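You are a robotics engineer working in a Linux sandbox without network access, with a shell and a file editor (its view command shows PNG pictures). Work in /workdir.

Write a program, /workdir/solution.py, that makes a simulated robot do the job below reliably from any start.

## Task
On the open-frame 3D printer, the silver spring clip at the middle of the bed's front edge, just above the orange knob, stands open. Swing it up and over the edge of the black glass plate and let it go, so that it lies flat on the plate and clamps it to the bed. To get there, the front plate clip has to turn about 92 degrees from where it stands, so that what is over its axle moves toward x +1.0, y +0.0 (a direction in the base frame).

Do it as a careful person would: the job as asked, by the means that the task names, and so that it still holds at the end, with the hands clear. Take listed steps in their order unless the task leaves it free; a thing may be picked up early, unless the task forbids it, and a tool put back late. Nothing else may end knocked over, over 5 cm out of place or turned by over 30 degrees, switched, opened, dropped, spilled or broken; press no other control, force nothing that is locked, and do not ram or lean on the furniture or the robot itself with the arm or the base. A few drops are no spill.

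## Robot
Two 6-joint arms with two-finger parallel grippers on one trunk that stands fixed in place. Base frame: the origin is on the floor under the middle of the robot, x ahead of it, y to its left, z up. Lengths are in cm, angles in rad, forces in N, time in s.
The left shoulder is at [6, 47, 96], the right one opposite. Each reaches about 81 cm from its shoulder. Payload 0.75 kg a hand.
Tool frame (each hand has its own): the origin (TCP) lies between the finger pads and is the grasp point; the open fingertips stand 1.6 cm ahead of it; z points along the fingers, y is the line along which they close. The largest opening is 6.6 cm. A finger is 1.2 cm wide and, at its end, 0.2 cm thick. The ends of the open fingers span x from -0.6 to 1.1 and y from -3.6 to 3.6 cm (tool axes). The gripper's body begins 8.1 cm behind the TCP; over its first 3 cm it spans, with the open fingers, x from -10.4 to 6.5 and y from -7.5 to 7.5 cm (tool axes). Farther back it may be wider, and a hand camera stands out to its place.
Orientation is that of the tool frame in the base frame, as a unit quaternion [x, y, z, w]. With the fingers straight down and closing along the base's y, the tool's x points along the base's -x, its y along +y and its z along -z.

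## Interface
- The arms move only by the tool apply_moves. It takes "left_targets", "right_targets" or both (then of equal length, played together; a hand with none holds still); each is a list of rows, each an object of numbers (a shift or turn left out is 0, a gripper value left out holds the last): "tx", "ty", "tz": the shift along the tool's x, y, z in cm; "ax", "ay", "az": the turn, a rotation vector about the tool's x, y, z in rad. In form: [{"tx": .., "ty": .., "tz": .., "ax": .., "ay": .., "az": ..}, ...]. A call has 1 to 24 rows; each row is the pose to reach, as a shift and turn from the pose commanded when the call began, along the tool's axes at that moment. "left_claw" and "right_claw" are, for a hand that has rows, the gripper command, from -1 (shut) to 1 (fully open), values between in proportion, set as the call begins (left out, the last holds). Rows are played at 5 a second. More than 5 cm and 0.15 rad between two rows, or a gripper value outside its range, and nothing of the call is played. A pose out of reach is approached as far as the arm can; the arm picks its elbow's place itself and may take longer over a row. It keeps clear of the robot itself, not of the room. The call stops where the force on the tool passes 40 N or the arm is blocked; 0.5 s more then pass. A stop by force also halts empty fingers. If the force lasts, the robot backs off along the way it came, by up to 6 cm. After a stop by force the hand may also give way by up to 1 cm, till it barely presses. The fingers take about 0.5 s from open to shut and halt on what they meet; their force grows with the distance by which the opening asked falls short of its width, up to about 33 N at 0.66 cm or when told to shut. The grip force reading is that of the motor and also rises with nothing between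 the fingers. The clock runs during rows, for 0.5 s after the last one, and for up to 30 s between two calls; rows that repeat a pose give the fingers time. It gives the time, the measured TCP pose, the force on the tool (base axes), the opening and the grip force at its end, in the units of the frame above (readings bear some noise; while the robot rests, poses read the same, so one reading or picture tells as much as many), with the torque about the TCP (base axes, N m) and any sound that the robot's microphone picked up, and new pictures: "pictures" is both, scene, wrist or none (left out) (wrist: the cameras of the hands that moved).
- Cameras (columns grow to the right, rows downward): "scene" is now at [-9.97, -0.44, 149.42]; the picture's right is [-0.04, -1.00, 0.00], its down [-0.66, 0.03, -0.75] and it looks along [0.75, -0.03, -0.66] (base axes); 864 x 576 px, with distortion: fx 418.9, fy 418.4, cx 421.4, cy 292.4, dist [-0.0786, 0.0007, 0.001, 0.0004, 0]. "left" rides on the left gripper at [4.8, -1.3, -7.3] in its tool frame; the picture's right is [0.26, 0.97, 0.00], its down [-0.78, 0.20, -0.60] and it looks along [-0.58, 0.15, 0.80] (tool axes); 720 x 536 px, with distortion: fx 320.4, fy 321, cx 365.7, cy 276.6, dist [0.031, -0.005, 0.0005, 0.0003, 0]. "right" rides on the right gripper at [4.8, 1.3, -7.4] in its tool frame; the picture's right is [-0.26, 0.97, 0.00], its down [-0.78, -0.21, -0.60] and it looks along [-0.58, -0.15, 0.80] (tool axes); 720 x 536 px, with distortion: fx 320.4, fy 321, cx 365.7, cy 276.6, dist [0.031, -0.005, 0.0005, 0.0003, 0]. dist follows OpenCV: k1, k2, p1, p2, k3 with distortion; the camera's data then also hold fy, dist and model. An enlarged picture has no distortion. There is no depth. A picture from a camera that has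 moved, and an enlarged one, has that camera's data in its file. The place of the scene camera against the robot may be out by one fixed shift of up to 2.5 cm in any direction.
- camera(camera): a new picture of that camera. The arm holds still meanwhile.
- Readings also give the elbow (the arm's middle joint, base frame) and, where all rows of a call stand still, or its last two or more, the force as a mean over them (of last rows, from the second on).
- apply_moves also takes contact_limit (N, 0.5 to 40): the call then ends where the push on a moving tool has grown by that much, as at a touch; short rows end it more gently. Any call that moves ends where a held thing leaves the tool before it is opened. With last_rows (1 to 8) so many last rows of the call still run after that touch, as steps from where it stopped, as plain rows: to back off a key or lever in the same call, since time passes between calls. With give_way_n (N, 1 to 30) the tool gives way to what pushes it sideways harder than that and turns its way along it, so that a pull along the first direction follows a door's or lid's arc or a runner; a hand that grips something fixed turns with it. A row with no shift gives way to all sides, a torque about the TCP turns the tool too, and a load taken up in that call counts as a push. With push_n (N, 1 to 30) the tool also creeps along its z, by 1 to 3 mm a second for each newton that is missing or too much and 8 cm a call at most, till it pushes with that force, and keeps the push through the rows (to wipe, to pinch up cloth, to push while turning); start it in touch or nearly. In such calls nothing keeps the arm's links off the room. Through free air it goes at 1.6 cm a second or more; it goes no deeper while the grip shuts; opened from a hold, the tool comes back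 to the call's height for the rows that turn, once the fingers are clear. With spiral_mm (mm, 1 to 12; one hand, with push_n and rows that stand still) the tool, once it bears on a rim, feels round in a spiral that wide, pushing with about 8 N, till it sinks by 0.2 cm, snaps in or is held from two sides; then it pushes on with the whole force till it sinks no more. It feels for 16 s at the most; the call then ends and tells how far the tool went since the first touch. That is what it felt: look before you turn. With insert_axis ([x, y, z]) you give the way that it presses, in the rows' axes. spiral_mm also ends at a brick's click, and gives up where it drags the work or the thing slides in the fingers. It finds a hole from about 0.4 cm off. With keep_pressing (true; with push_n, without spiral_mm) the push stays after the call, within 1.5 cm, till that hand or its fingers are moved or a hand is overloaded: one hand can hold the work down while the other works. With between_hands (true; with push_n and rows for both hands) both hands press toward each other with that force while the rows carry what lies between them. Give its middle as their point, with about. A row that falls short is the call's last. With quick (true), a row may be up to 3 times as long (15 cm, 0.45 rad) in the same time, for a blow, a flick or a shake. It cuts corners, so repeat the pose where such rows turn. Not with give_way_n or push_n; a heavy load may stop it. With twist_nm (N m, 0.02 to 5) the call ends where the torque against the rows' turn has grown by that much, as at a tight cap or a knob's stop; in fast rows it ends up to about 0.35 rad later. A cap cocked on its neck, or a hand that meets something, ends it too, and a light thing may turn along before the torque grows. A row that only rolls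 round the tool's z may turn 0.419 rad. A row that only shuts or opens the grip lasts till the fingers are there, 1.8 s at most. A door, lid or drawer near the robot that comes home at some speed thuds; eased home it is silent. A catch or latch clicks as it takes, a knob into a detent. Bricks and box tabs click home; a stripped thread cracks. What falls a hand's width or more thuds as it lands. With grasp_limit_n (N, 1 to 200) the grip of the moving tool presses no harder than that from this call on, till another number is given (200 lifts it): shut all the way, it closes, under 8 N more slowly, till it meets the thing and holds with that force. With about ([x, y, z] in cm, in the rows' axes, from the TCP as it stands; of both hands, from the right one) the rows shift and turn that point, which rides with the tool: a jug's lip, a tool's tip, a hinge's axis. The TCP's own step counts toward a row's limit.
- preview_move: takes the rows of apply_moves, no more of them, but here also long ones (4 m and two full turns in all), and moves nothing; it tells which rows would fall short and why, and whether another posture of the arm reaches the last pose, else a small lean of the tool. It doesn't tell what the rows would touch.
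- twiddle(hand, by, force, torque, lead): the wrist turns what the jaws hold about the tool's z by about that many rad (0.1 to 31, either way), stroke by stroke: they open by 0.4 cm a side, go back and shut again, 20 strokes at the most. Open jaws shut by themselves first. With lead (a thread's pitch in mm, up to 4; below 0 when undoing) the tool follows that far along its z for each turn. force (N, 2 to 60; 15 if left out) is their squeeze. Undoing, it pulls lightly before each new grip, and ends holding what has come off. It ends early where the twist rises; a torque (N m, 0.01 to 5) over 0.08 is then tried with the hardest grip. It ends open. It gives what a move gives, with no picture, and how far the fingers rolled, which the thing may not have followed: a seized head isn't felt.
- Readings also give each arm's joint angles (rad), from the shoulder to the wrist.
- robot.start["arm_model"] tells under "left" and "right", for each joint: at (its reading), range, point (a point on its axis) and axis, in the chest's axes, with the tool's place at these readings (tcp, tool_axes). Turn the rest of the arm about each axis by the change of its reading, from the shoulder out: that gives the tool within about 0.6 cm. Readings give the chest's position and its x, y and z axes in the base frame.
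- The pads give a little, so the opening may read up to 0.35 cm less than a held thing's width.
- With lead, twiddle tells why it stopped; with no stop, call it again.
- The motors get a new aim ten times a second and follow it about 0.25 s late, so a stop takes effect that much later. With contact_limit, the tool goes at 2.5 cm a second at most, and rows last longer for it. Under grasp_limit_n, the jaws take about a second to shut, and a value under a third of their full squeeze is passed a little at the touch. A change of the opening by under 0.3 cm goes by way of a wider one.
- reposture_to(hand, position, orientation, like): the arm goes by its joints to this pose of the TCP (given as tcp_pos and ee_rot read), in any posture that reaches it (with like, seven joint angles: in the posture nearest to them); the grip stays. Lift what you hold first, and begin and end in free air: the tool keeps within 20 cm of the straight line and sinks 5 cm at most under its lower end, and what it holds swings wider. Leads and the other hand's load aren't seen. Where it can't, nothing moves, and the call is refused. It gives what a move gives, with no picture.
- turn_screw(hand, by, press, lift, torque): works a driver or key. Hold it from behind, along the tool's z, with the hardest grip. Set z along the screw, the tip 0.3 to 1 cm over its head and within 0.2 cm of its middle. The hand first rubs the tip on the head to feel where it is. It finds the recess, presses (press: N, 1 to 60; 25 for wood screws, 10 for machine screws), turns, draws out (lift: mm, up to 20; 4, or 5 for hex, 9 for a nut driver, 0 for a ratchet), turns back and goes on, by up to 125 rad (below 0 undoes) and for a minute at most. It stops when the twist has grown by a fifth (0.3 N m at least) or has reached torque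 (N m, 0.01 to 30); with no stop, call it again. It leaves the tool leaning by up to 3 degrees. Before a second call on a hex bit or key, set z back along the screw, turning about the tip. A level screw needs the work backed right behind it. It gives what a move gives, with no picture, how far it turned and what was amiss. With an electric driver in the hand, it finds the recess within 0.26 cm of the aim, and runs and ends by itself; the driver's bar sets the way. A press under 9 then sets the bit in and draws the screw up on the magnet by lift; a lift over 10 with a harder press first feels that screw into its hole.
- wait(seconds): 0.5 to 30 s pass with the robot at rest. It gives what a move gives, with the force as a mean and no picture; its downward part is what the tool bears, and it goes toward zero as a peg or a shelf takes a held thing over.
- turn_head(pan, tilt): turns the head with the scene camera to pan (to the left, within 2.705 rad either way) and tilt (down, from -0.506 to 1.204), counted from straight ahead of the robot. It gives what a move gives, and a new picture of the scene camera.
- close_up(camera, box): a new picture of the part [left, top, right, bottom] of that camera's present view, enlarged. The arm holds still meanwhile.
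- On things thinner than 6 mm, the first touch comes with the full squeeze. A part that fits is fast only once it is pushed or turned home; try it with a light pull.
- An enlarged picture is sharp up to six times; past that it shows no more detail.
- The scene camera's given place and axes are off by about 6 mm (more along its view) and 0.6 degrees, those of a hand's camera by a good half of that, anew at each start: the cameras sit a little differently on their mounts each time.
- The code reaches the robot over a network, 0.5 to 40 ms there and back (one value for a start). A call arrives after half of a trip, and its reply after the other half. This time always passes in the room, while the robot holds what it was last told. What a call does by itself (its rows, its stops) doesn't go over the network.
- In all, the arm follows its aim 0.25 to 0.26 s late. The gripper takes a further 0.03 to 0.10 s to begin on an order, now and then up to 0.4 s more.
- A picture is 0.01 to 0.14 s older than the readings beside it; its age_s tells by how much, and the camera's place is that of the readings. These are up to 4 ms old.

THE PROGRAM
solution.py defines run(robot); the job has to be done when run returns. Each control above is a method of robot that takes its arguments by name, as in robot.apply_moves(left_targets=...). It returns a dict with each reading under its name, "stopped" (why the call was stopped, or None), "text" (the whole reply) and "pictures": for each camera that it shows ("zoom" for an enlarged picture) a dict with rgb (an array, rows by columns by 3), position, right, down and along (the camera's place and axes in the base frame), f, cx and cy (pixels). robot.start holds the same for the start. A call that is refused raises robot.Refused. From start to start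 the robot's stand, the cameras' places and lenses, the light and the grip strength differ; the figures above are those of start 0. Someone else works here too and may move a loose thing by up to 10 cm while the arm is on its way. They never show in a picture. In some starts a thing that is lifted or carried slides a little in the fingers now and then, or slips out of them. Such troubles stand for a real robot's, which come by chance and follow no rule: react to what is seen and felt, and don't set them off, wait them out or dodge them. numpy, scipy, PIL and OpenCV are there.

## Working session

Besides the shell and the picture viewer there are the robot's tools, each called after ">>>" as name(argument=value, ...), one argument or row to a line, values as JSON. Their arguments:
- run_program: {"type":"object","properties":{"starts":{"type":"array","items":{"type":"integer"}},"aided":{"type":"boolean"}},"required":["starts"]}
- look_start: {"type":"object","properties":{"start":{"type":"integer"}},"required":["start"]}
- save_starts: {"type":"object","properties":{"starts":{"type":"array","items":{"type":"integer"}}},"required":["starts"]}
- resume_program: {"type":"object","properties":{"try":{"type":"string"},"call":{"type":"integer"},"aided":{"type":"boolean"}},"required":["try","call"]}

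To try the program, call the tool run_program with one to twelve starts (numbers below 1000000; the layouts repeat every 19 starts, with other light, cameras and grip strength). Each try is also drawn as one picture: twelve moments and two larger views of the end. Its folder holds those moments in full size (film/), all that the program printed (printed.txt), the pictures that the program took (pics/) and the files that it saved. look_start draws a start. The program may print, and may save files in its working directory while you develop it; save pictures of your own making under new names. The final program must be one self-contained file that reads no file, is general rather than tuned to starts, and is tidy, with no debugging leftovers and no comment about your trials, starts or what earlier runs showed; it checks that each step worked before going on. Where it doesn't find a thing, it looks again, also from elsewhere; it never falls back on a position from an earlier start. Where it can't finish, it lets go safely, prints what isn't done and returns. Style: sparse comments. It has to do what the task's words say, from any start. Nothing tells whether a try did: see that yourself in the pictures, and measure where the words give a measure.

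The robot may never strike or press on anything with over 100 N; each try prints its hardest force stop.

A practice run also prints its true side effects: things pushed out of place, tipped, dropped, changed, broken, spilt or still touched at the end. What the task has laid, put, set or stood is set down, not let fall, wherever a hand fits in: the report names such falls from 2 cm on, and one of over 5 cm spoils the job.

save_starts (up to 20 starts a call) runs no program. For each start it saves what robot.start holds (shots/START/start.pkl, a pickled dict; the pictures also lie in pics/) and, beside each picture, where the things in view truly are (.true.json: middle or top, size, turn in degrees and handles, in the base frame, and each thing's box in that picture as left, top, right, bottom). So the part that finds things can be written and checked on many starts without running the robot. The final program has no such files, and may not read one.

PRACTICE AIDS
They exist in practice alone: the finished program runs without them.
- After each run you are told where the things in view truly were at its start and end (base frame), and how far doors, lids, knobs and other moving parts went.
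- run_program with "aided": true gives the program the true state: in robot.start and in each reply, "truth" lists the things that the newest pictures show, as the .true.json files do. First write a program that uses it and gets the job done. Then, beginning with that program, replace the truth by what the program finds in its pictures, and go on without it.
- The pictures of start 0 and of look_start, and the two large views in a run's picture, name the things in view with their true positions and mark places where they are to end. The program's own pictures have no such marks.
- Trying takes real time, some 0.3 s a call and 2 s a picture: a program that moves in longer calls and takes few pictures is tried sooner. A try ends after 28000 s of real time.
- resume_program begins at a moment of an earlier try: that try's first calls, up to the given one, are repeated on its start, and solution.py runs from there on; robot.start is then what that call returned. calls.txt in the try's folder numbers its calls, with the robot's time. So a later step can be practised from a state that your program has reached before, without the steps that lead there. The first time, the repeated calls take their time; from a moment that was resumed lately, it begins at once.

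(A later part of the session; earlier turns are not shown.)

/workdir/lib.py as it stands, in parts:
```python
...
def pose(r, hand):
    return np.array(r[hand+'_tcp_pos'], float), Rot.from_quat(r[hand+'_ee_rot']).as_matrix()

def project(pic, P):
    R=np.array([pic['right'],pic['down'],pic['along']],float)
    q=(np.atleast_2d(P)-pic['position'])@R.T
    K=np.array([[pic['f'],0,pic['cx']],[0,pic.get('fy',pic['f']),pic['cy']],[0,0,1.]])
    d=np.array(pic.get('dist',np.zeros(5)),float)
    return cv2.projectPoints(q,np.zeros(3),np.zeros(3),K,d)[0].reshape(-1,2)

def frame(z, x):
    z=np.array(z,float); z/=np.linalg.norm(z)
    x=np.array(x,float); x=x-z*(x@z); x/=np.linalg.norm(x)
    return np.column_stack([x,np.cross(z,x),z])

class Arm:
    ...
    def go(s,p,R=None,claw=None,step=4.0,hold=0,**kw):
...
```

View /workdir/runs/003_start0/pics/001_zoom.png

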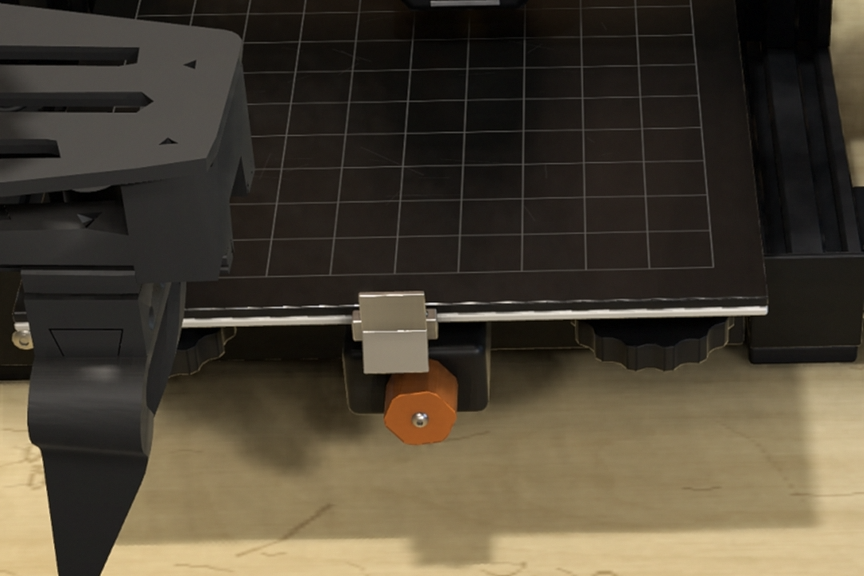

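View /workdir/runs/003_start0/film.png

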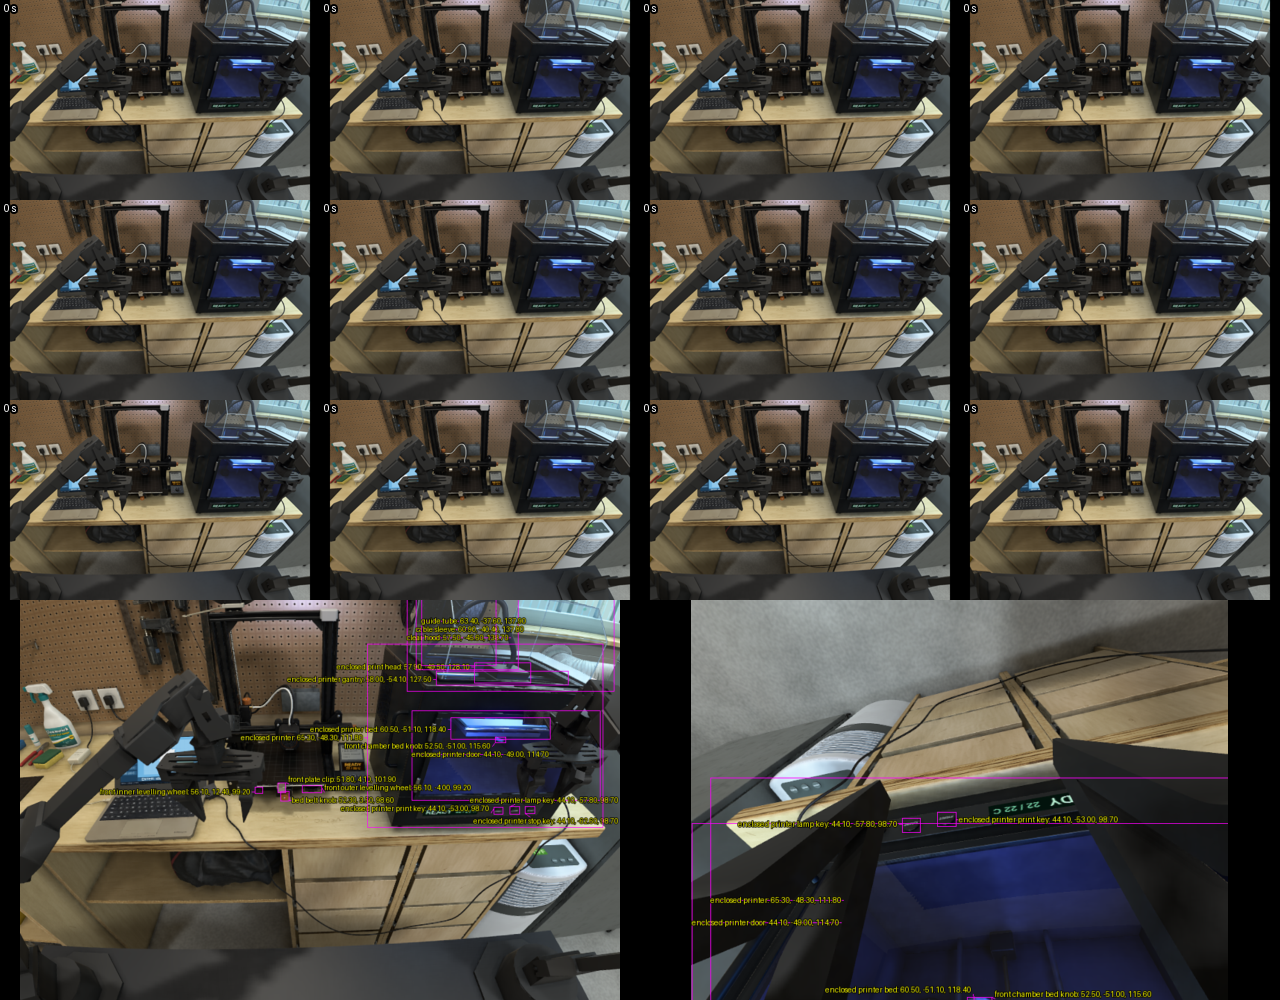

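```bash
cd /workdir; cat > body.py <<'E'
def zoom(robot,cam,P,k=6):
    pic=robot.camera(camera=cam)['pictures'][cam]
    u,v=project(pic,P)[0]
    h,w=pic['rgb'].shape[:2]
    u=np.clip(u,w/k/2,w-w/k/2); v=np.clip(v,h/k/2,h-h/k/2)
    return robot.close_up(camera=cam,box=[int(u-w/k/2),int(v-h/k/2),int(u+w/k/2),int(v+h/k/2)])
def run(robot):
    T={t['name']:t for t in robot.start['truth']}
    P=np.array(T['front plate clip']['pivot'])
    a=Arm(robot,'left')
    a.go(P+[-10,0,8],frame([1,0,-1],[0,0,-1]),hold=2)
    a.go(P+[-5,0,2.5],hold=2)
    zoom(robot,'left',P,2.5)
    zoom(robot,'scene',P,4)
    a.go(P+[-5,6,6],frame([0.3,-1,-1],[0,0,-1]),hold=2)
    a.go(P+[-3,6,3.5],hold=2)
    zoom(robot,'left',P,2.5)
    a.go(P+[-1,6,5],frame([0,-1,-0.8],[0,0,-1]),hold=2)
    a.go(P+[-1,8,4],hold=2)
    zoom(robot,'left',P,2.5)
    zoom(robot,'scene',P,3)
E
cat lib.py body.py > solution.py
```

```text
(no output)
```

>>> run_program(
  starts=[0],
  aided=true,
)

```text
start 0: the program ran to its end; ended at 11 s after 16 calls; force stops 0; side effects: none; picture: runs/004_start0/film.png
truly, at the start (base frame, cm): front plate clip middle [51.8, 4.1, 101.9], turned to 92.0 degrees (shut -4.0, open 100.0); enclosed printer door middle [44.1, -49.0, 114.7], turned to 0.0 degrees (shut 0.0, open 115.0); front chamber bed knob middle [52.5, -51.0, 115.6], turned to -0.0 degrees (shut 0.0, open 720.0); enclosed printer print key middle [44.1, -53.0, 98.7], slid to -0.0 (shut 0.0, open 0.2); enclosed printer lamp key middle [44.1, -57.8, 98.7], slid to -0.0 (shut 0.0, open 0.2); enclosed printer stop key middle [44.1, -62.6, 98.7], slid to -0.0 (shut 0.0, open 0.2); enclosed print head middle [57.9, -49.5, 128.1], slid to 0.0 (shut -8.0, open 5.0); enclosed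 printer bed middle [60.5, -51.1, 118.4], slid to 0.0 (shut -3.0, open 13.5); enclosed printer gantry middle [58.0, -54.1, 127.5], slid to -0.0 (shut -4.5, open 3.5); bed belt knob middle [52.3, 3.5, 98.6], turned to 0.0 degrees (shut 0.0, open 720.0); enclosed printer middle [65.3, -48.3, 111.8], turned -90.0 degrees; front inner levelling wheel middle [56.1, 12.4, 99.2], turned to 0.0 degrees (shut 0.0, open 720.0); clear hood middle [57.5, -45.6, 138.7], turned -90.0 degrees; front outer levelling wheel middle [56.1, -4.0, 99.2], turned to 0.0 degrees (shut 0.0, open 720.0); cable sleeve middle [60.9, -40.4, 137.8]; guide tube middle [63.4, -37.6, 137.9]
truly, at the end (base frame, cm): front plate clip middle [51.8, 4.1, 101.9], turned to 92.0 degrees (shut -4.0, open 100.0); front inner levelling wheel middle [56.1, 12.4, 99.2], turned to 0.0 degrees (shut 0.0, open 720.0); bed belt knob middle [52.3, 3.5, 98.6], turned to 0.0 degrees (shut 0.0, open 720.0); card slot middle [62.1, 14.3, 96.3], slid to 0.0 (shut 0.0, open 0.0); memory card middle [62.1, 14.3, 96.3], turned -90.0 degrees; enclosed printer door middle [44.1, -49.0, 114.7], turned to 0.0 degrees (shut 0.0, open 115.0); glass build plate middle [64.3, 4.2, 102.0], turned -90.0 degrees; printer bed middle [64.4, 4.1, 101.5], slid to 10.0 (shut -10.0, open 11.0); front outer levelling wheel middle [56.1, -4.0, 99.2], turned to 0.0 degrees (shut 0.0, open 720.0); printer lead plug middle [59.9, 27.0, 92.8], turned 2.0 degrees; print head middle [70.5, 2.2, 106.9], slid to 0.0 (shut -11.5, open 8.5); laptop enter key middle [55.3, 31.1, 93.5], slid to -0.0 (shut 0.0, open 0.2); front chamber bed knob middle [52.5, -51.0, 115.6], turned to -0.0 degrees (shut 0.0, open 720.0); enclosed printer print key middle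 [44.1, -53.0, 98.7], slid to -0.0 (shut 0.0, open 0.2); printer tool drawer middle [67.4, -0.9, 94.1], slid to 0.0 (shut 0.0, open 9.5); laptop power key middle [60.5, 30.9, 93.5], slid to -0.0 (shut 0.0, open 0.2)
truly, parts that move: front plate clip turns from -4 (shut) to 100 (open) degrees: 92 at the start, 92 to 92 on the way, 92 at the end; enclosed printer door turns from 0 (shut) to 115 (open) degrees: 0 at the start, 0 to 0 on the way, 0 at the end; front chamber bed knob turns from 0 (shut) to 720 (open) degrees: -0 at the start, -0 to -0 on the way, -0 at the end; enclosed printer print key slides from 0 (shut) to 2 (open) mm: -0 at the start, -0 to -0 on the way, -0 at the end; enclosed printer lamp key slides from 0 (shut) to 2 (open) mm: -0 at the start, -0 to -0 on the way, -0 at the end; enclosed printer stop key slides from 0 (shut) to 2 (open) mm: -0 at the start, -0 to -0 on the way, -0 at the end; enclosed print head slides from -80 (shut) to 50 (open) mm: 0 at the start, 0 to 0 on the way, 0 at the end; enclosed printer bed slides from -30 (shut) to 135 (open) mm: 0 at the start, 0 to 0 on the way, 0 at the end
go [ 42.3   4.1 110.1] -> [ 42.14   4.28 110.51] rot err [-0.7 -0.2 -0.1] F [2.3, -3.8, 7.2] w 6.63 None
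go [ 47.3   4.1 104.6] -> [ 47.22   4.13 105.17] rot err [-0.6 -0.4 -0.3] F [2.9, -4.1, 8.5] w 6.63 None
go [ 47.3  10.1 108.1] -> [ 47.03  10.3  108.17] rot err [-0.2  0.1 -0.1] F [-17.6, 8.7, -7.8] w 6.63 None
go [ 49.3  10.1 105.6] -> [ 48.95  10.3  105.71] rot err [-0.   0.4 -0.3] F [-16.9, 9.5, -4.6] w 6.63 None
go [ 51.3  10.1 107.1] -> [ 51.14  10.25 107.15] rot err [-0.2  0.3  0. ] F [-23.6, 10.6, -8.7] w 6.63 None
go [ 51.3  12.1 106.1] -> [ 51.52  12.04 105.  ] rot err [ 0.3  1.2 -0.2] F [11.1, -5.5, -0.1] w 6.63 None
```

```bash
cd /workdir; ls runs/004_start0/pics; cat > mont.py <<'E'
import sys
from PIL import Image, ImageDraw
def mont(files,out,cols=2,w=720):
    ims=[Image.open(f).convert('RGB') for f in files]
    ims=[i.resize((w,int(i.height*w/i.width)),Image.LANCZOS) for i in ims]
    h=max(i.height for i in ims)
    W=Image.new('RGB',(cols*w,((len(ims)+cols-1)//cols)*h))
    for k,(i,f) in enumerate(zip(ims,files)):
        ImageDraw.Draw(i).text((4,4),f[-36:],fill=(0,255,0))
        W.paste(i,(k%cols*w,k//cols*h))
    W.save(out)
if __name__=='__main__':
    mont(sys.argv[4:],sys.argv[1],int(sys.argv[2]),int(sys.argv[3]))
E
python3 mont.py m.png 3 640 $(ls runs/004_start0/pics/*.png | tail -n +4)
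```

```text
000_left.json
000_left.png
000_right.json
000_right.png
000_scene.json
000_scene.png
003_left.json
003_left.png
004_zoom.json
004_zoom.png
005_scene.json
005_scene.png
006_zoom.json
006_zoom.png
009_left.json
009_left.png
010_zoom.json
010_zoom.png
014_left.json
014_left.png
015_zoom.json
015_zoom.png
016_scene.json
016_scene.png
017_zoom.json
017_zoom.png
```

View /workdir/m.png

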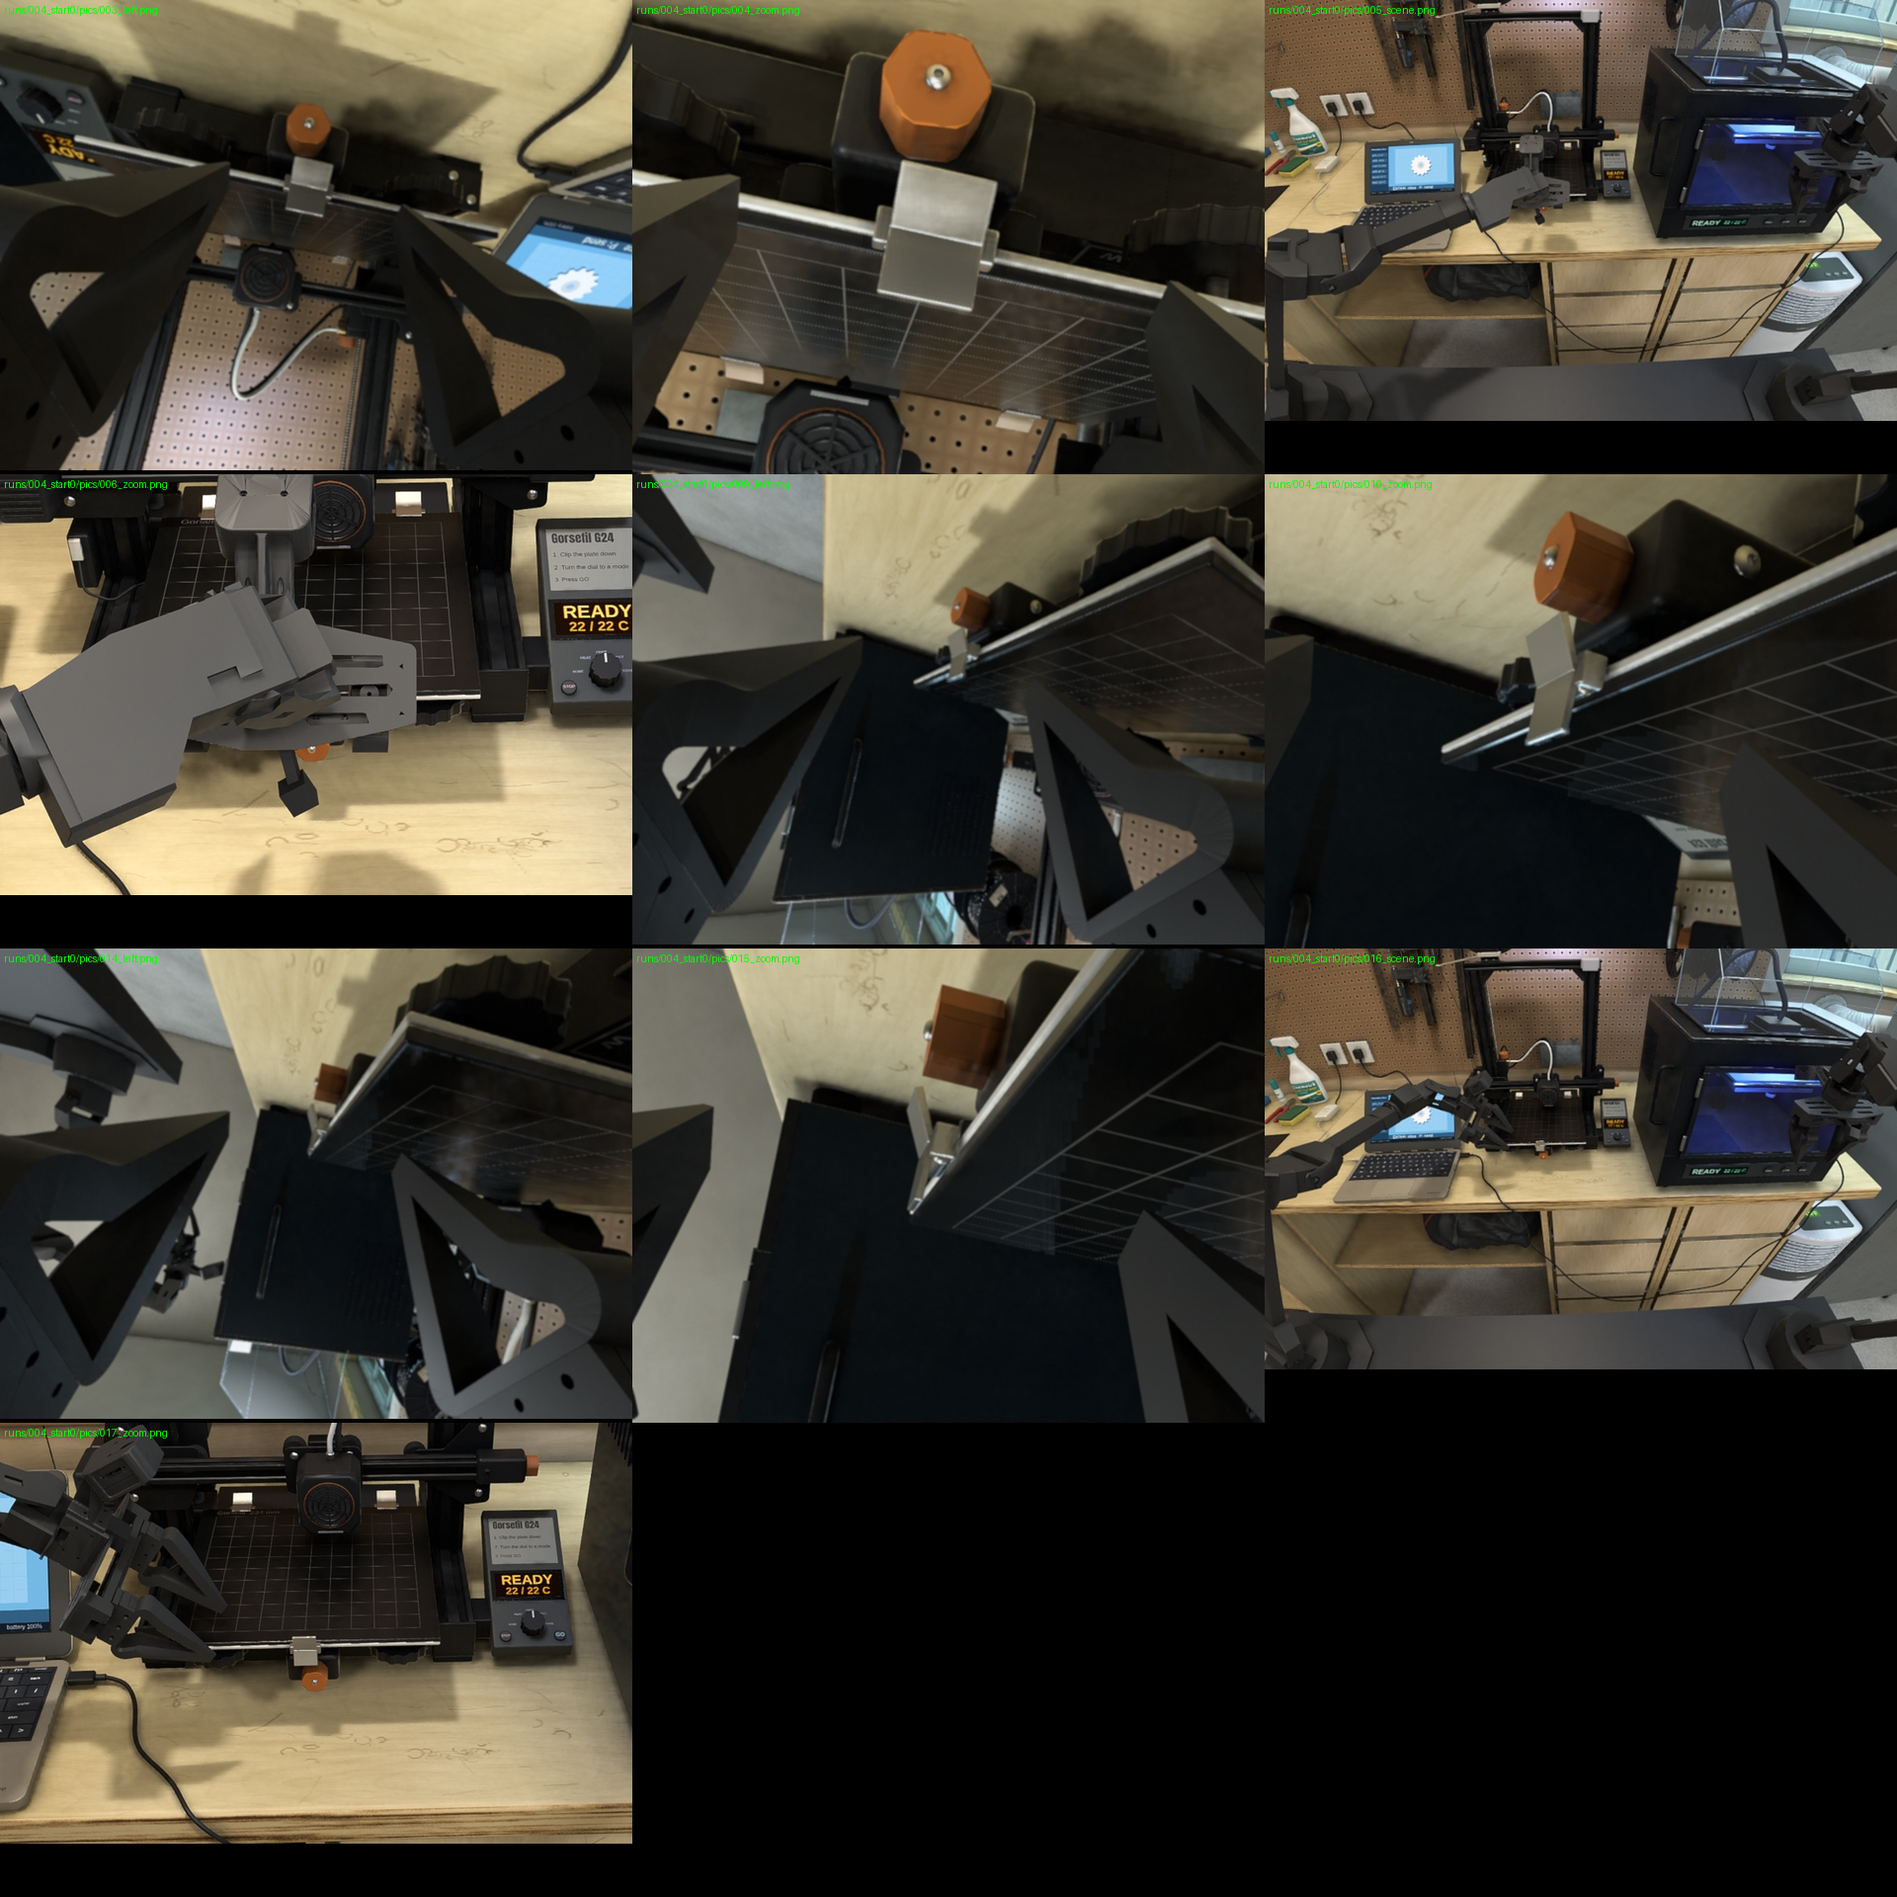

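View /workdir/runs/004_start0/pics/004_zoom.png

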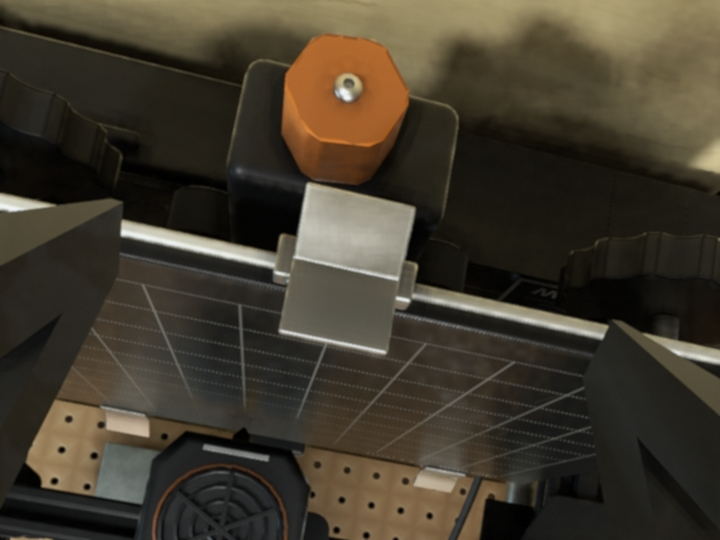

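```bash
cd /workdir; python3 -c "
from PIL import Image
a=Image.open('runs/004_start0/pics/010_zoom.png').crop((230,20,500,340)).rotate(180).resize((810,960),Image.LANCZOS)
b=Image.open('runs/004_start0/pics/015_zoom.png').crop((230,20,500,340)).rotate(180).resize((810,960),Image.LANCZOS)
W=Image.new('RGB',(1620,960));W.paste(a,(0,0));W.paste(b,(810,0));W.save('m.png')"; cat runs/004_start0/pics/{003_left,004_zoom}.json
```

```text
{"position": [38.54, 2.96, 107.01], "right": [-0.1749, 0.9654, -0.1935], "down": [0.1212, 0.2162, 0.9688], "along": [0.9771, 0.1459, -0.1548], "f": 320.4, "cx": 365.7, "cy": 276.6, "fy": 321.0, "dist": [0.031, -0.005, 0.0005, 0.0003, 0], "model": "radial", "age_s": 0.042}{"position": [38.54, 2.96, 107.0], "right": [-0.1749, 0.9654, -0.1934], "down": [0.1212, 0.2162, 0.9688], "along": [0.9771, 0.146, -0.1548], "f": 806.2, "cx": 381.6, "cy": 429.3, "age_s": 0.039}
```

View /workdir/m.png

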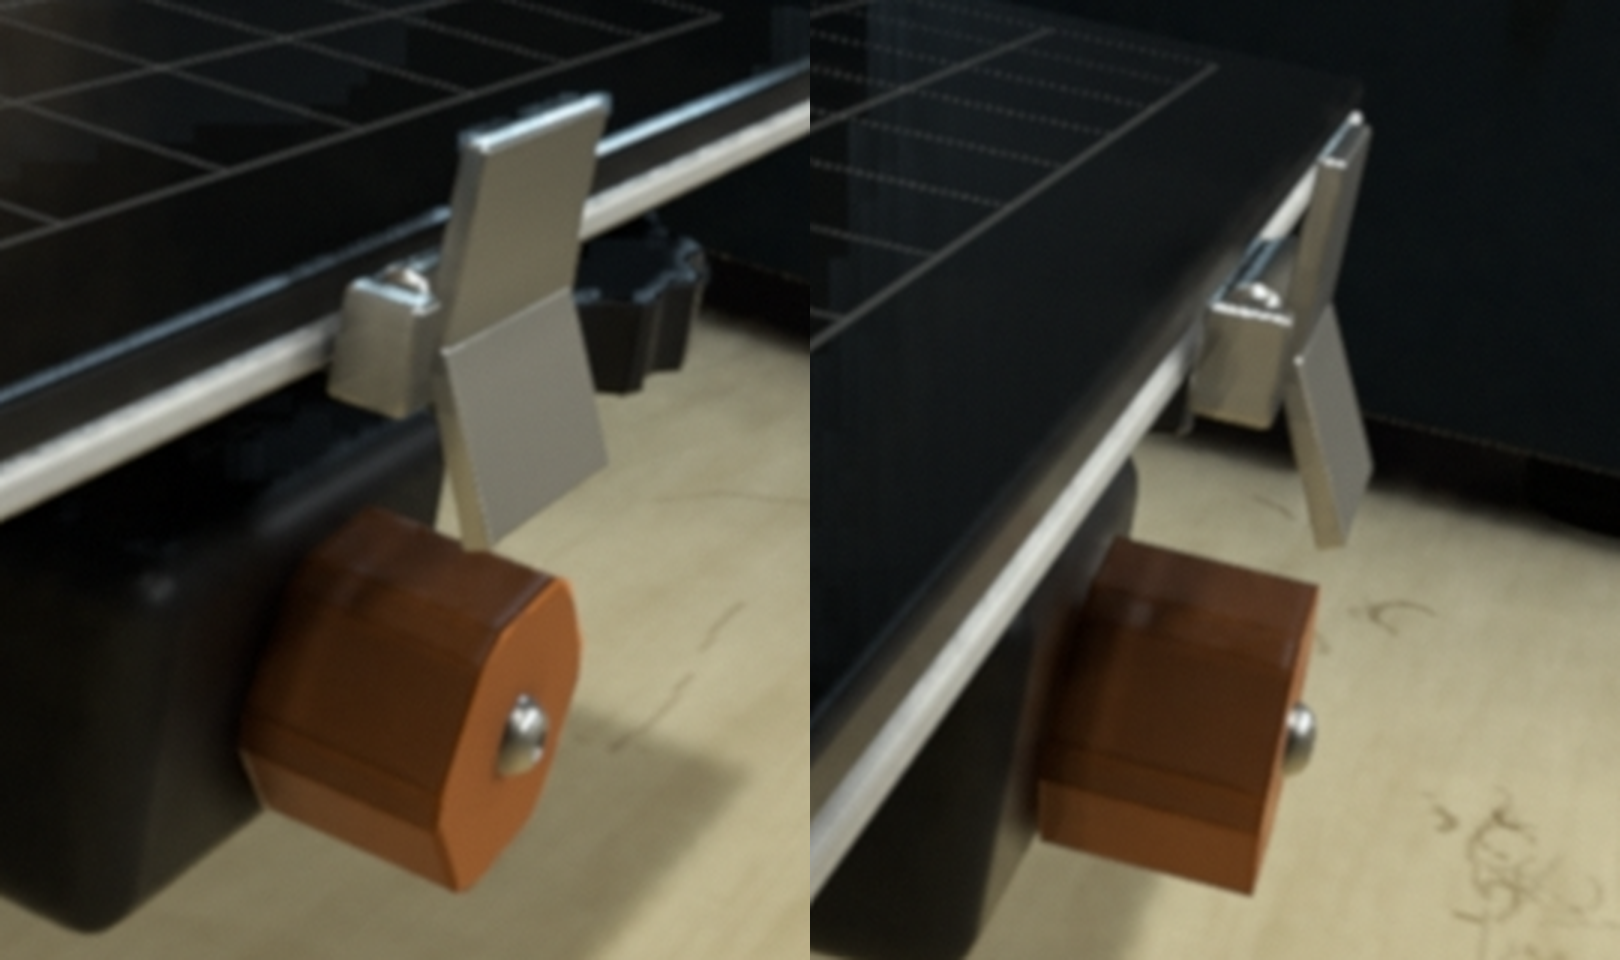

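```bash
cd /workdir; cat >> lib.py <<'E'

def zoom(robot,cam,P,k=6):
    pic=robot.camera(camera=cam)['pictures'][cam]
    u,v=project(pic,P)[0]
    h,w=pic['rgb'].shape[:2]
    u=np.clip(u,w/k/2,w-w/k/2); v=np.clip(v,h/k/2,h-h/k/2)
    return robot.close_up(camera=cam,box=[int(u-w/k/2),int(v-h/k/2),int(u+w/k/2),int(v+h/k/2)])
def aim(pitch,yaw):
    p,y=np.radians([pitch,yaw])
    return frame([np.cos(p)*np.cos(y),np.cos(p)*np.sin(y),-np.sin(p)],[0,0,-1])
def truth(r,name='front plate clip'):
    return next((t for t in r.get('truth',[]) if t['name']==name),None)
E
cat > body.py <<'E'
def run(robot):
    P=np.array(truth(robot.start)['pivot'])
    a=Arm(robot,'left')
    R=aim(45,-30)
    a.go(P+[-8,3,8],R,hold=2)
    r=zoom(robot,'left',P,2.5)
    for t in r['truth']: print(t)
    r=zoom(robot,'scene',P+[5,0,0],4)
    for t in r['truth']: print(t)
    a.go(P+[-3,1,4],R,hold=2)
    zoom(robot,'left',P,2.5)
    a.go(P+[-3,1,4],R,claw=-1,hold=4)
    zoom(robot,'left',P,2.5)
    zoom(robot,'scene',P,4)
    tip=lambda q:P+np.array(q)-1.6*R[:,2]
    for q in ([-2,0,1.0],[-1,0,1.0],[-0.5,0,1.0],[0,0,1.0],[0.4,0,1.0],[0.8,0,1.0],[1.2,0,1.0]):
        for i in range(2):
            a.go(a.p+(tip(q)-pose(a.r,'left')[0]),R,hold=1)
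        r=zoom(robot,'left',P,2.5)
        print(q,pose(a.r,'left')[0]-tip(q),truth(r)['now'],truth(r)['pivot'])
    a.go(a.p+[0,0,5],hold=1)
    a.go(a.p+[-6,2,0],hold=1,claw=1)
    r=zoom(robot,'left',P,2.5)
    print(truth(r))
E
cat lib.py body.py > solution.py
```

```text
(no output)
```

>>> run_program(
  starts=[0],
  aided=true,
)

```text
start 0: the program ran to its end; ended at 21 s after 45 calls; force stops 0; side effects: none; picture: runs/005_start0/film.png
truly, at the start (base frame, cm): front plate clip middle [51.8, 4.1, 101.9], turned to 92.0 degrees (shut -4.0, open 100.0); enclosed printer door middle [44.1, -49.0, 114.7], turned to 0.0 degrees (shut 0.0, open 115.0); front chamber bed knob middle [52.5, -51.0, 115.6], turned to -0.0 degrees (shut 0.0, open 720.0); enclosed printer print key middle [44.1, -53.0, 98.7], slid to -0.0 (shut 0.0, open 0.2); enclosed printer lamp key middle [44.1, -57.8, 98.7], slid to -0.0 (shut 0.0, open 0.2); enclosed printer stop key middle [44.1, -62.6, 98.7], slid to -0.0 (shut 0.0, open 0.2); enclosed print head middle [57.9, -49.5, 128.1], slid to 0.0 (shut -8.0, open 5.0); enclosed printer bed middle [60.5, -51.1, 118.4], slid to 0.0 (shut -3.0, open 13.5); enclosed printer gantry middle [58.0, -54.1, 127.5], slid to -0.0 (shut -4.5, open 3.5); bed belt knob middle [52.3, 3.5, 98.6], turned to 0.0 degrees (shut 0.0, open 720.0); enclosed printer middle [65.3, -48.3, 111.8], turned -90.0 degrees; front inner levelling wheel middle [56.1, 12.4, 99.2], turned to 0.0 degrees (shut 0.0, open 720.0); clear hood middle [57.5, -45.6, 138.7], turned -90.0 degrees; front outer levelling wheel middle [56.1, -4.0, 99.2], turned to 0.0 degrees (shut 0.0, open 720.0); cable sleeve middle [60.9, -40.4, 137.8]; guide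 tube middle [63.4, -37.6, 137.9]
truly, at the end (base frame, cm): front plate clip middle [52.2, 4.1, 102.5], turned to -1.5 degrees (shut -4.0, open 100.0); bed belt knob middle [52.3, 3.5, 98.6], turned to 0.0 degrees (shut 0.0, open 720.0); front inner levelling wheel middle [56.2, 12.4, 99.2], turned to -0.0 degrees (shut 0.0, open 720.0); enclosed printer door middle [44.1, -49.0, 114.7], turned to 0.0 degrees (shut 0.0, open 115.0); front outer levelling wheel middle [56.2, -4.0, 99.2], turned to -0.0 degrees (shut 0.0, open 720.0); glass build plate middle [64.4, 4.2, 102.0], turned -90.0 degrees; printer bed middle [64.5, 4.1, 101.5], slid to 9.92 (shut -10.0, open 11.0); front chamber bed knob middle [52.5, -51.0, 115.6], turned to -0.0 degrees (shut 0.0, open 720.0); enclosed printer print key middle [44.1, -53.0, 98.7], slid to -0.0 (shut 0.0, open 0.2); print head middle [70.5, 2.2, 106.9], slid to 0.0 (shut -11.5, open 8.5); enclosed printer lamp key middle [44.1, -57.8, 98.7], slid to -0.0 (shut 0.0, open 0.2); printer tool drawer middle [67.4, -0.9, 94.1], slid to 0.0 (shut 0.0, open 9.5); enclosed printer stop key middle [44.1, -62.6, 98.7], slid to -0.0 (shut 0.0, open 0.2); printer lead plug middle [59.9, 27.0, 92.8], turned 2.0 degrees; printer stop key middle [61.7, -14.8, 95.4], slid to -0.0 (shut 0.0, open 0.2); laptop enter key middle [55.3, 31.1, 93.5], slid to -0.0 (shut 0.0, open 0.2)
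truly, parts that move: front plate clip turns from -4 (shut) to 100 (open) degrees: 92 at the start, -1.5 to 92 on the way, -1.5 at the end; enclosed printer door turns from 0 (shut) to 115 (open) degrees: 0 at the start, 0 to 0 on the way, 0 at the end; front chamber bed knob turns from 0 (shut) to 720 (open) degrees: -0 at the start, -0 to -0 on the way, -0 at the end; enclosed printer print key slides from 0 (shut) to 2 (open) mm: -0 at the start, -0 to -0 on the way, -0 at the end; enclosed printer lamp key slides from 0 (shut) to 2 (open) mm: -0 at the start, -0 to -0 on the way, -0 at the end; enclosed printer stop key slides from 0 (shut) to 2 (open) mm: -0 at the start, -0 to -0 on the way, -0 at the end; enclosed print head slides from -80 (shut) to 50 (open) mm: 0 at the start, 0 to 0 on the way, 0 at the end; enclosed printer bed slides from -30 (shut) to 135 (open) mm: 0 at the start, 0 to 0 on the way, 0 at the end
-5.6] w 0.0 None
go [ 49.41   4.46 104.27] -> [ 49.59   4.66 104.97] rot err [-0.5 -0.   0.1] F [3.2, -3.4, 7.1] w 0.0 None
go [ 49.14   4.46 103.53] -> [ 49.37   4.63 104.01] rot err [-0.4  0.3 -0.1] F [5.8, -5.3, 6.5] w 0.0 None
[-2, 0, 1.0] [ 0.0497959  -0.03568542 -0.22137085] 92.0 [52.3, 4.1, 102.1]
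go [ 50.09   4.5  103.75] -> [ 49.89   4.63 103.84] rot err [-0.1  0.2 -0.2] F [-14.9, 15.9, -6.5] w 0.0 None
go [ 50.52   4.53 104.15] -> [ 50.31   4.72 104.28] rot err [-0.2  0.2 -0.1] F [-15.6, 16.7, -6.9] w 0.0 None
[-1, 0, 1.0] [-0.0102041   0.05431458  0.04862915] 92.0 [52.3, 4.1, 102.1]
go [ 51.03   4.48 104.1 ] -> [ 50.82   4.63 104.25] rot err [-0.1  0.2 -0.2] F [-16.1, 16.7, -6.5] w 0.0 None
go [ 51.03   4.51 104.08] -> [ 50.84   4.64 104.25] rot err [-0.1  0.2 -0.2] F [-10.8, 9.9, -2.9] w 0.0 None
[-0.5, 0, 1.0] [ 0.0197959  -0.02568542  0.01862915] 78.6 [52.3, 4.1, 102.1]
go [ 51.51   4.54 104.06] -> [ 51.22   4.66 104.27] rot err [-0.1  0.2 -0.2] F [-16.8, 15.6, -6.7] w 0.0 None
go [ 51.61   4.55 104.02] -> [ 51.36   4.74 104.22] rot err [-0.2  0.2 -0.1] F [-13.6, 12.2, -2.9] w 0.0 None
[0, 0, 1.0] [ 0.0397959   0.07431458 -0.01137085] 51.8 [52.3, 4.1, 102.1]
go [ 51.97   4.47 104.03] -> [ 51.63   4.65 104.36] rot err [-0.2  0.2 -0.1] F [-17.3, 17.9, -5.9] w 0.0 None
go [ 52.06   4.49 103.9 ] -> [ 51.68   4.62 104.38] rot err [-0.2  0.3 -0.2] F [-15.5, 14.7, -3.5] w 0.0 None
[0.4, 0, 1.0] [-0.0402041  -0.04568542  0.14862915] 39.1 [52.3, 4.1, 102.1]
go [ 52.5    4.53 103.76] -> [ 52.16   4.72 104.38] rot err [-0.3  0.   0. ] F [-16.0, 15.3, -3.7] w 0.0 None
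go [ 52.46   4.48 103.61] -> [ 52.25   4.66 104.37] rot err [-0.3 -0.1 -0.1] F [-13.4, 14.2, -1.4] w 0.0 None
[0.8, 0, 1.0] [ 0.1297959  -0.00568542  0.13862915] -1.5 [52.3, 4.1, 102.1]
go [ 52.73   4.48 103.47] -> [ 52.48   4.62 104.37] rot err [-0.4 -0.2 -0. ] F [-15.6, 14.7, -1.7] w 0.0 None
go [ 52.77   4.53 103.33] -> [ 52.6    4.58 104.36] rot err [-0.5 -0.3 -0.2] F [-7.0, 5.7, 4.3] w 0.0 None
[1.2, 0, 1.0] [ 0.0797959  -0.08568542  0.12862915] -1.5 [52.3, 4.1, 102.1]
go [ 52.77   4.53 108.33] -> [ 52.68   4.7  108.57] rot err [-0.1  0.1 -0. ] F [-19.1, 18.0, -10.1] w 0.0 None
go [ 46.77   6.53 108.33] -> [ 47.25   6.56 106.78] rot err [1.2 1.6 0.2] F [15.5, -17.3, 6.8] w 6.61 None
{'name': 'front plate clip', 'centre': [52.2, 4.1, 102.5], 'handles': [[51.3, 4.1, 102.8]], 'moves': 'turns', 'axis': [0.0, -1.0, 0.0], 'pivot': [52.3, 4.1, 102.1], 'now': -1.5, 'shut_open': [-4.0, 100.0]}
```

```bash
cd /workdir; grep -E "glass|printer bed'|^go|clip" runs/005_start0/printed.txt | grep -v enclosed | cut -c1-420 | head -14; ls runs/005_start0/pics/*zoom.png; python3 mont.py m.png 4 500 $(ls runs/005_start0/pics/*zoom.png | sed 2d)
```

```text
go [ 44.3   7.1 110.1] -> [ 44.35   6.85 109.16] rot err [0.3 0.9 0.2] F [9.7, -14.0, 6.8] w 6.63 None
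{'name': 'front plate clip', 'centre': [51.8, 4.1, 101.9], 'handles': [[51.6, 4.1, 101.0]], 'moves': 'turns', 'axis': [0.0, -1.0, 0.0], 'pivot': [52.3, 4.1, 102.1], 'now': 92.0, 'shut_open': [-4.0, 100.0]}
{'name': 'glass build plate', 'centre': [64.3, 4.2, 102.0], 'size': [23.4, 23.3, 0.4], 'yaw': -90.0, 'tilt': 0, 'foot_top_z': [101.8, 102.2]}
{'name': 'printer bed', 'centre': [64.4, 4.1, 101.5], 'handles': [[52.8, 4.2, 101.7]], 'moves': 'slides', 'axis': [-1.0, 0.0, 0.0], 'now': 10.0, 'shut_open': [-10.0, 11.0]}
{'name': 'front plate clip', 'centre': [51.8, 4.1, 101.9], 'handles': [[51.6, 4.1, 101.0]], 'moves': 'turns', 'axis': [0.0, -1.0, 0.0], 'pivot': [52.3, 4.1, 102.1], 'now': 92.0, 'shut_open': [-4.0, 100.0]}
{'name': 'glass build plate', 'centre': [64.3, 4.2, 102.0], 'size': [23.4, 23.3, 0.4], 'yaw': -90.0, 'tilt': 0, 'foot_top_z': [101.8, 102.2]}
{'name': 'printer bed', 'centre': [64.4, 4.1, 101.5], 'handles': [[52.8, 4.2, 101.7]], 'moves': 'slides', 'axis': [-1.0, 0.0, 0.0], 'now': 10.0, 'shut_open': [-10.0, 11.0]}
go [ 49.3   5.1 106.1] -> [ 49.16   5.38 105.93] rot err [0.  0.5 0.4] F [-13.7, 15.6, -6.1] w 6.63 None
go [ 49.3   5.1 106.1] -> [ 49.21   5.31 106.06] rot err [-0.1  0.5 -0.1] F [-11.1, 14.3, -5.6] w 0.0 None
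go [ 49.41   4.46 104.27] -> [ 49.59   4.66 104.97] rot err [-0.5 -0.   0.1] F [3.2, -3.4, 7.1] w 0.0 None
go [ 49.14   4.46 103.53] -> [ 49.37   4.63 104.01] rot err [-0.4  0.3 -0.1] F [5.8, -5.3, 6.5] w 0.0 None
go [ 50.09   4.5  103.75] -> [ 49.89   4.63 103.84] rot err [-0.1  0.2 -0.2] F [-14.9, 15.9, -6.5] w 0.0 None
go [ 50.52   4.53 104.15] -> [ 50.31   4.72 104.28] rot err [-0.2  0.2 -0.1] F [-15.6, 16.7, -6.9] w 0.0 None
go [ 51.03   4.48 104.1 ] -> [ 50.82   4.63 104.25] rot err [-0.1  0.2 -0.2] F [-16.1, 16.7, -6.5] w 0.0 None
runs/005_start0/pics/003_zoom.png
runs/005_start0/pics/005_zoom.png
runs/005_start0/pics/008_zoom.png
runs/005_start0/pics/011_zoom.png
runs/005_start0/pics/013_zoom.png
runs/005_start0/pics/017_zoom.png
runs/005_start0/pics/021_zoom.png
runs/005_start0/pics/026_zoom.png
runs/005_start0/pics/030_zoom.png
runs/005_start0/pics/034_zoom.png
runs/005_start0/pics/039_zoom.png
runs/005_start0/pics/043_zoom.png
runs/005_start0/pics/047_zoom.png
```

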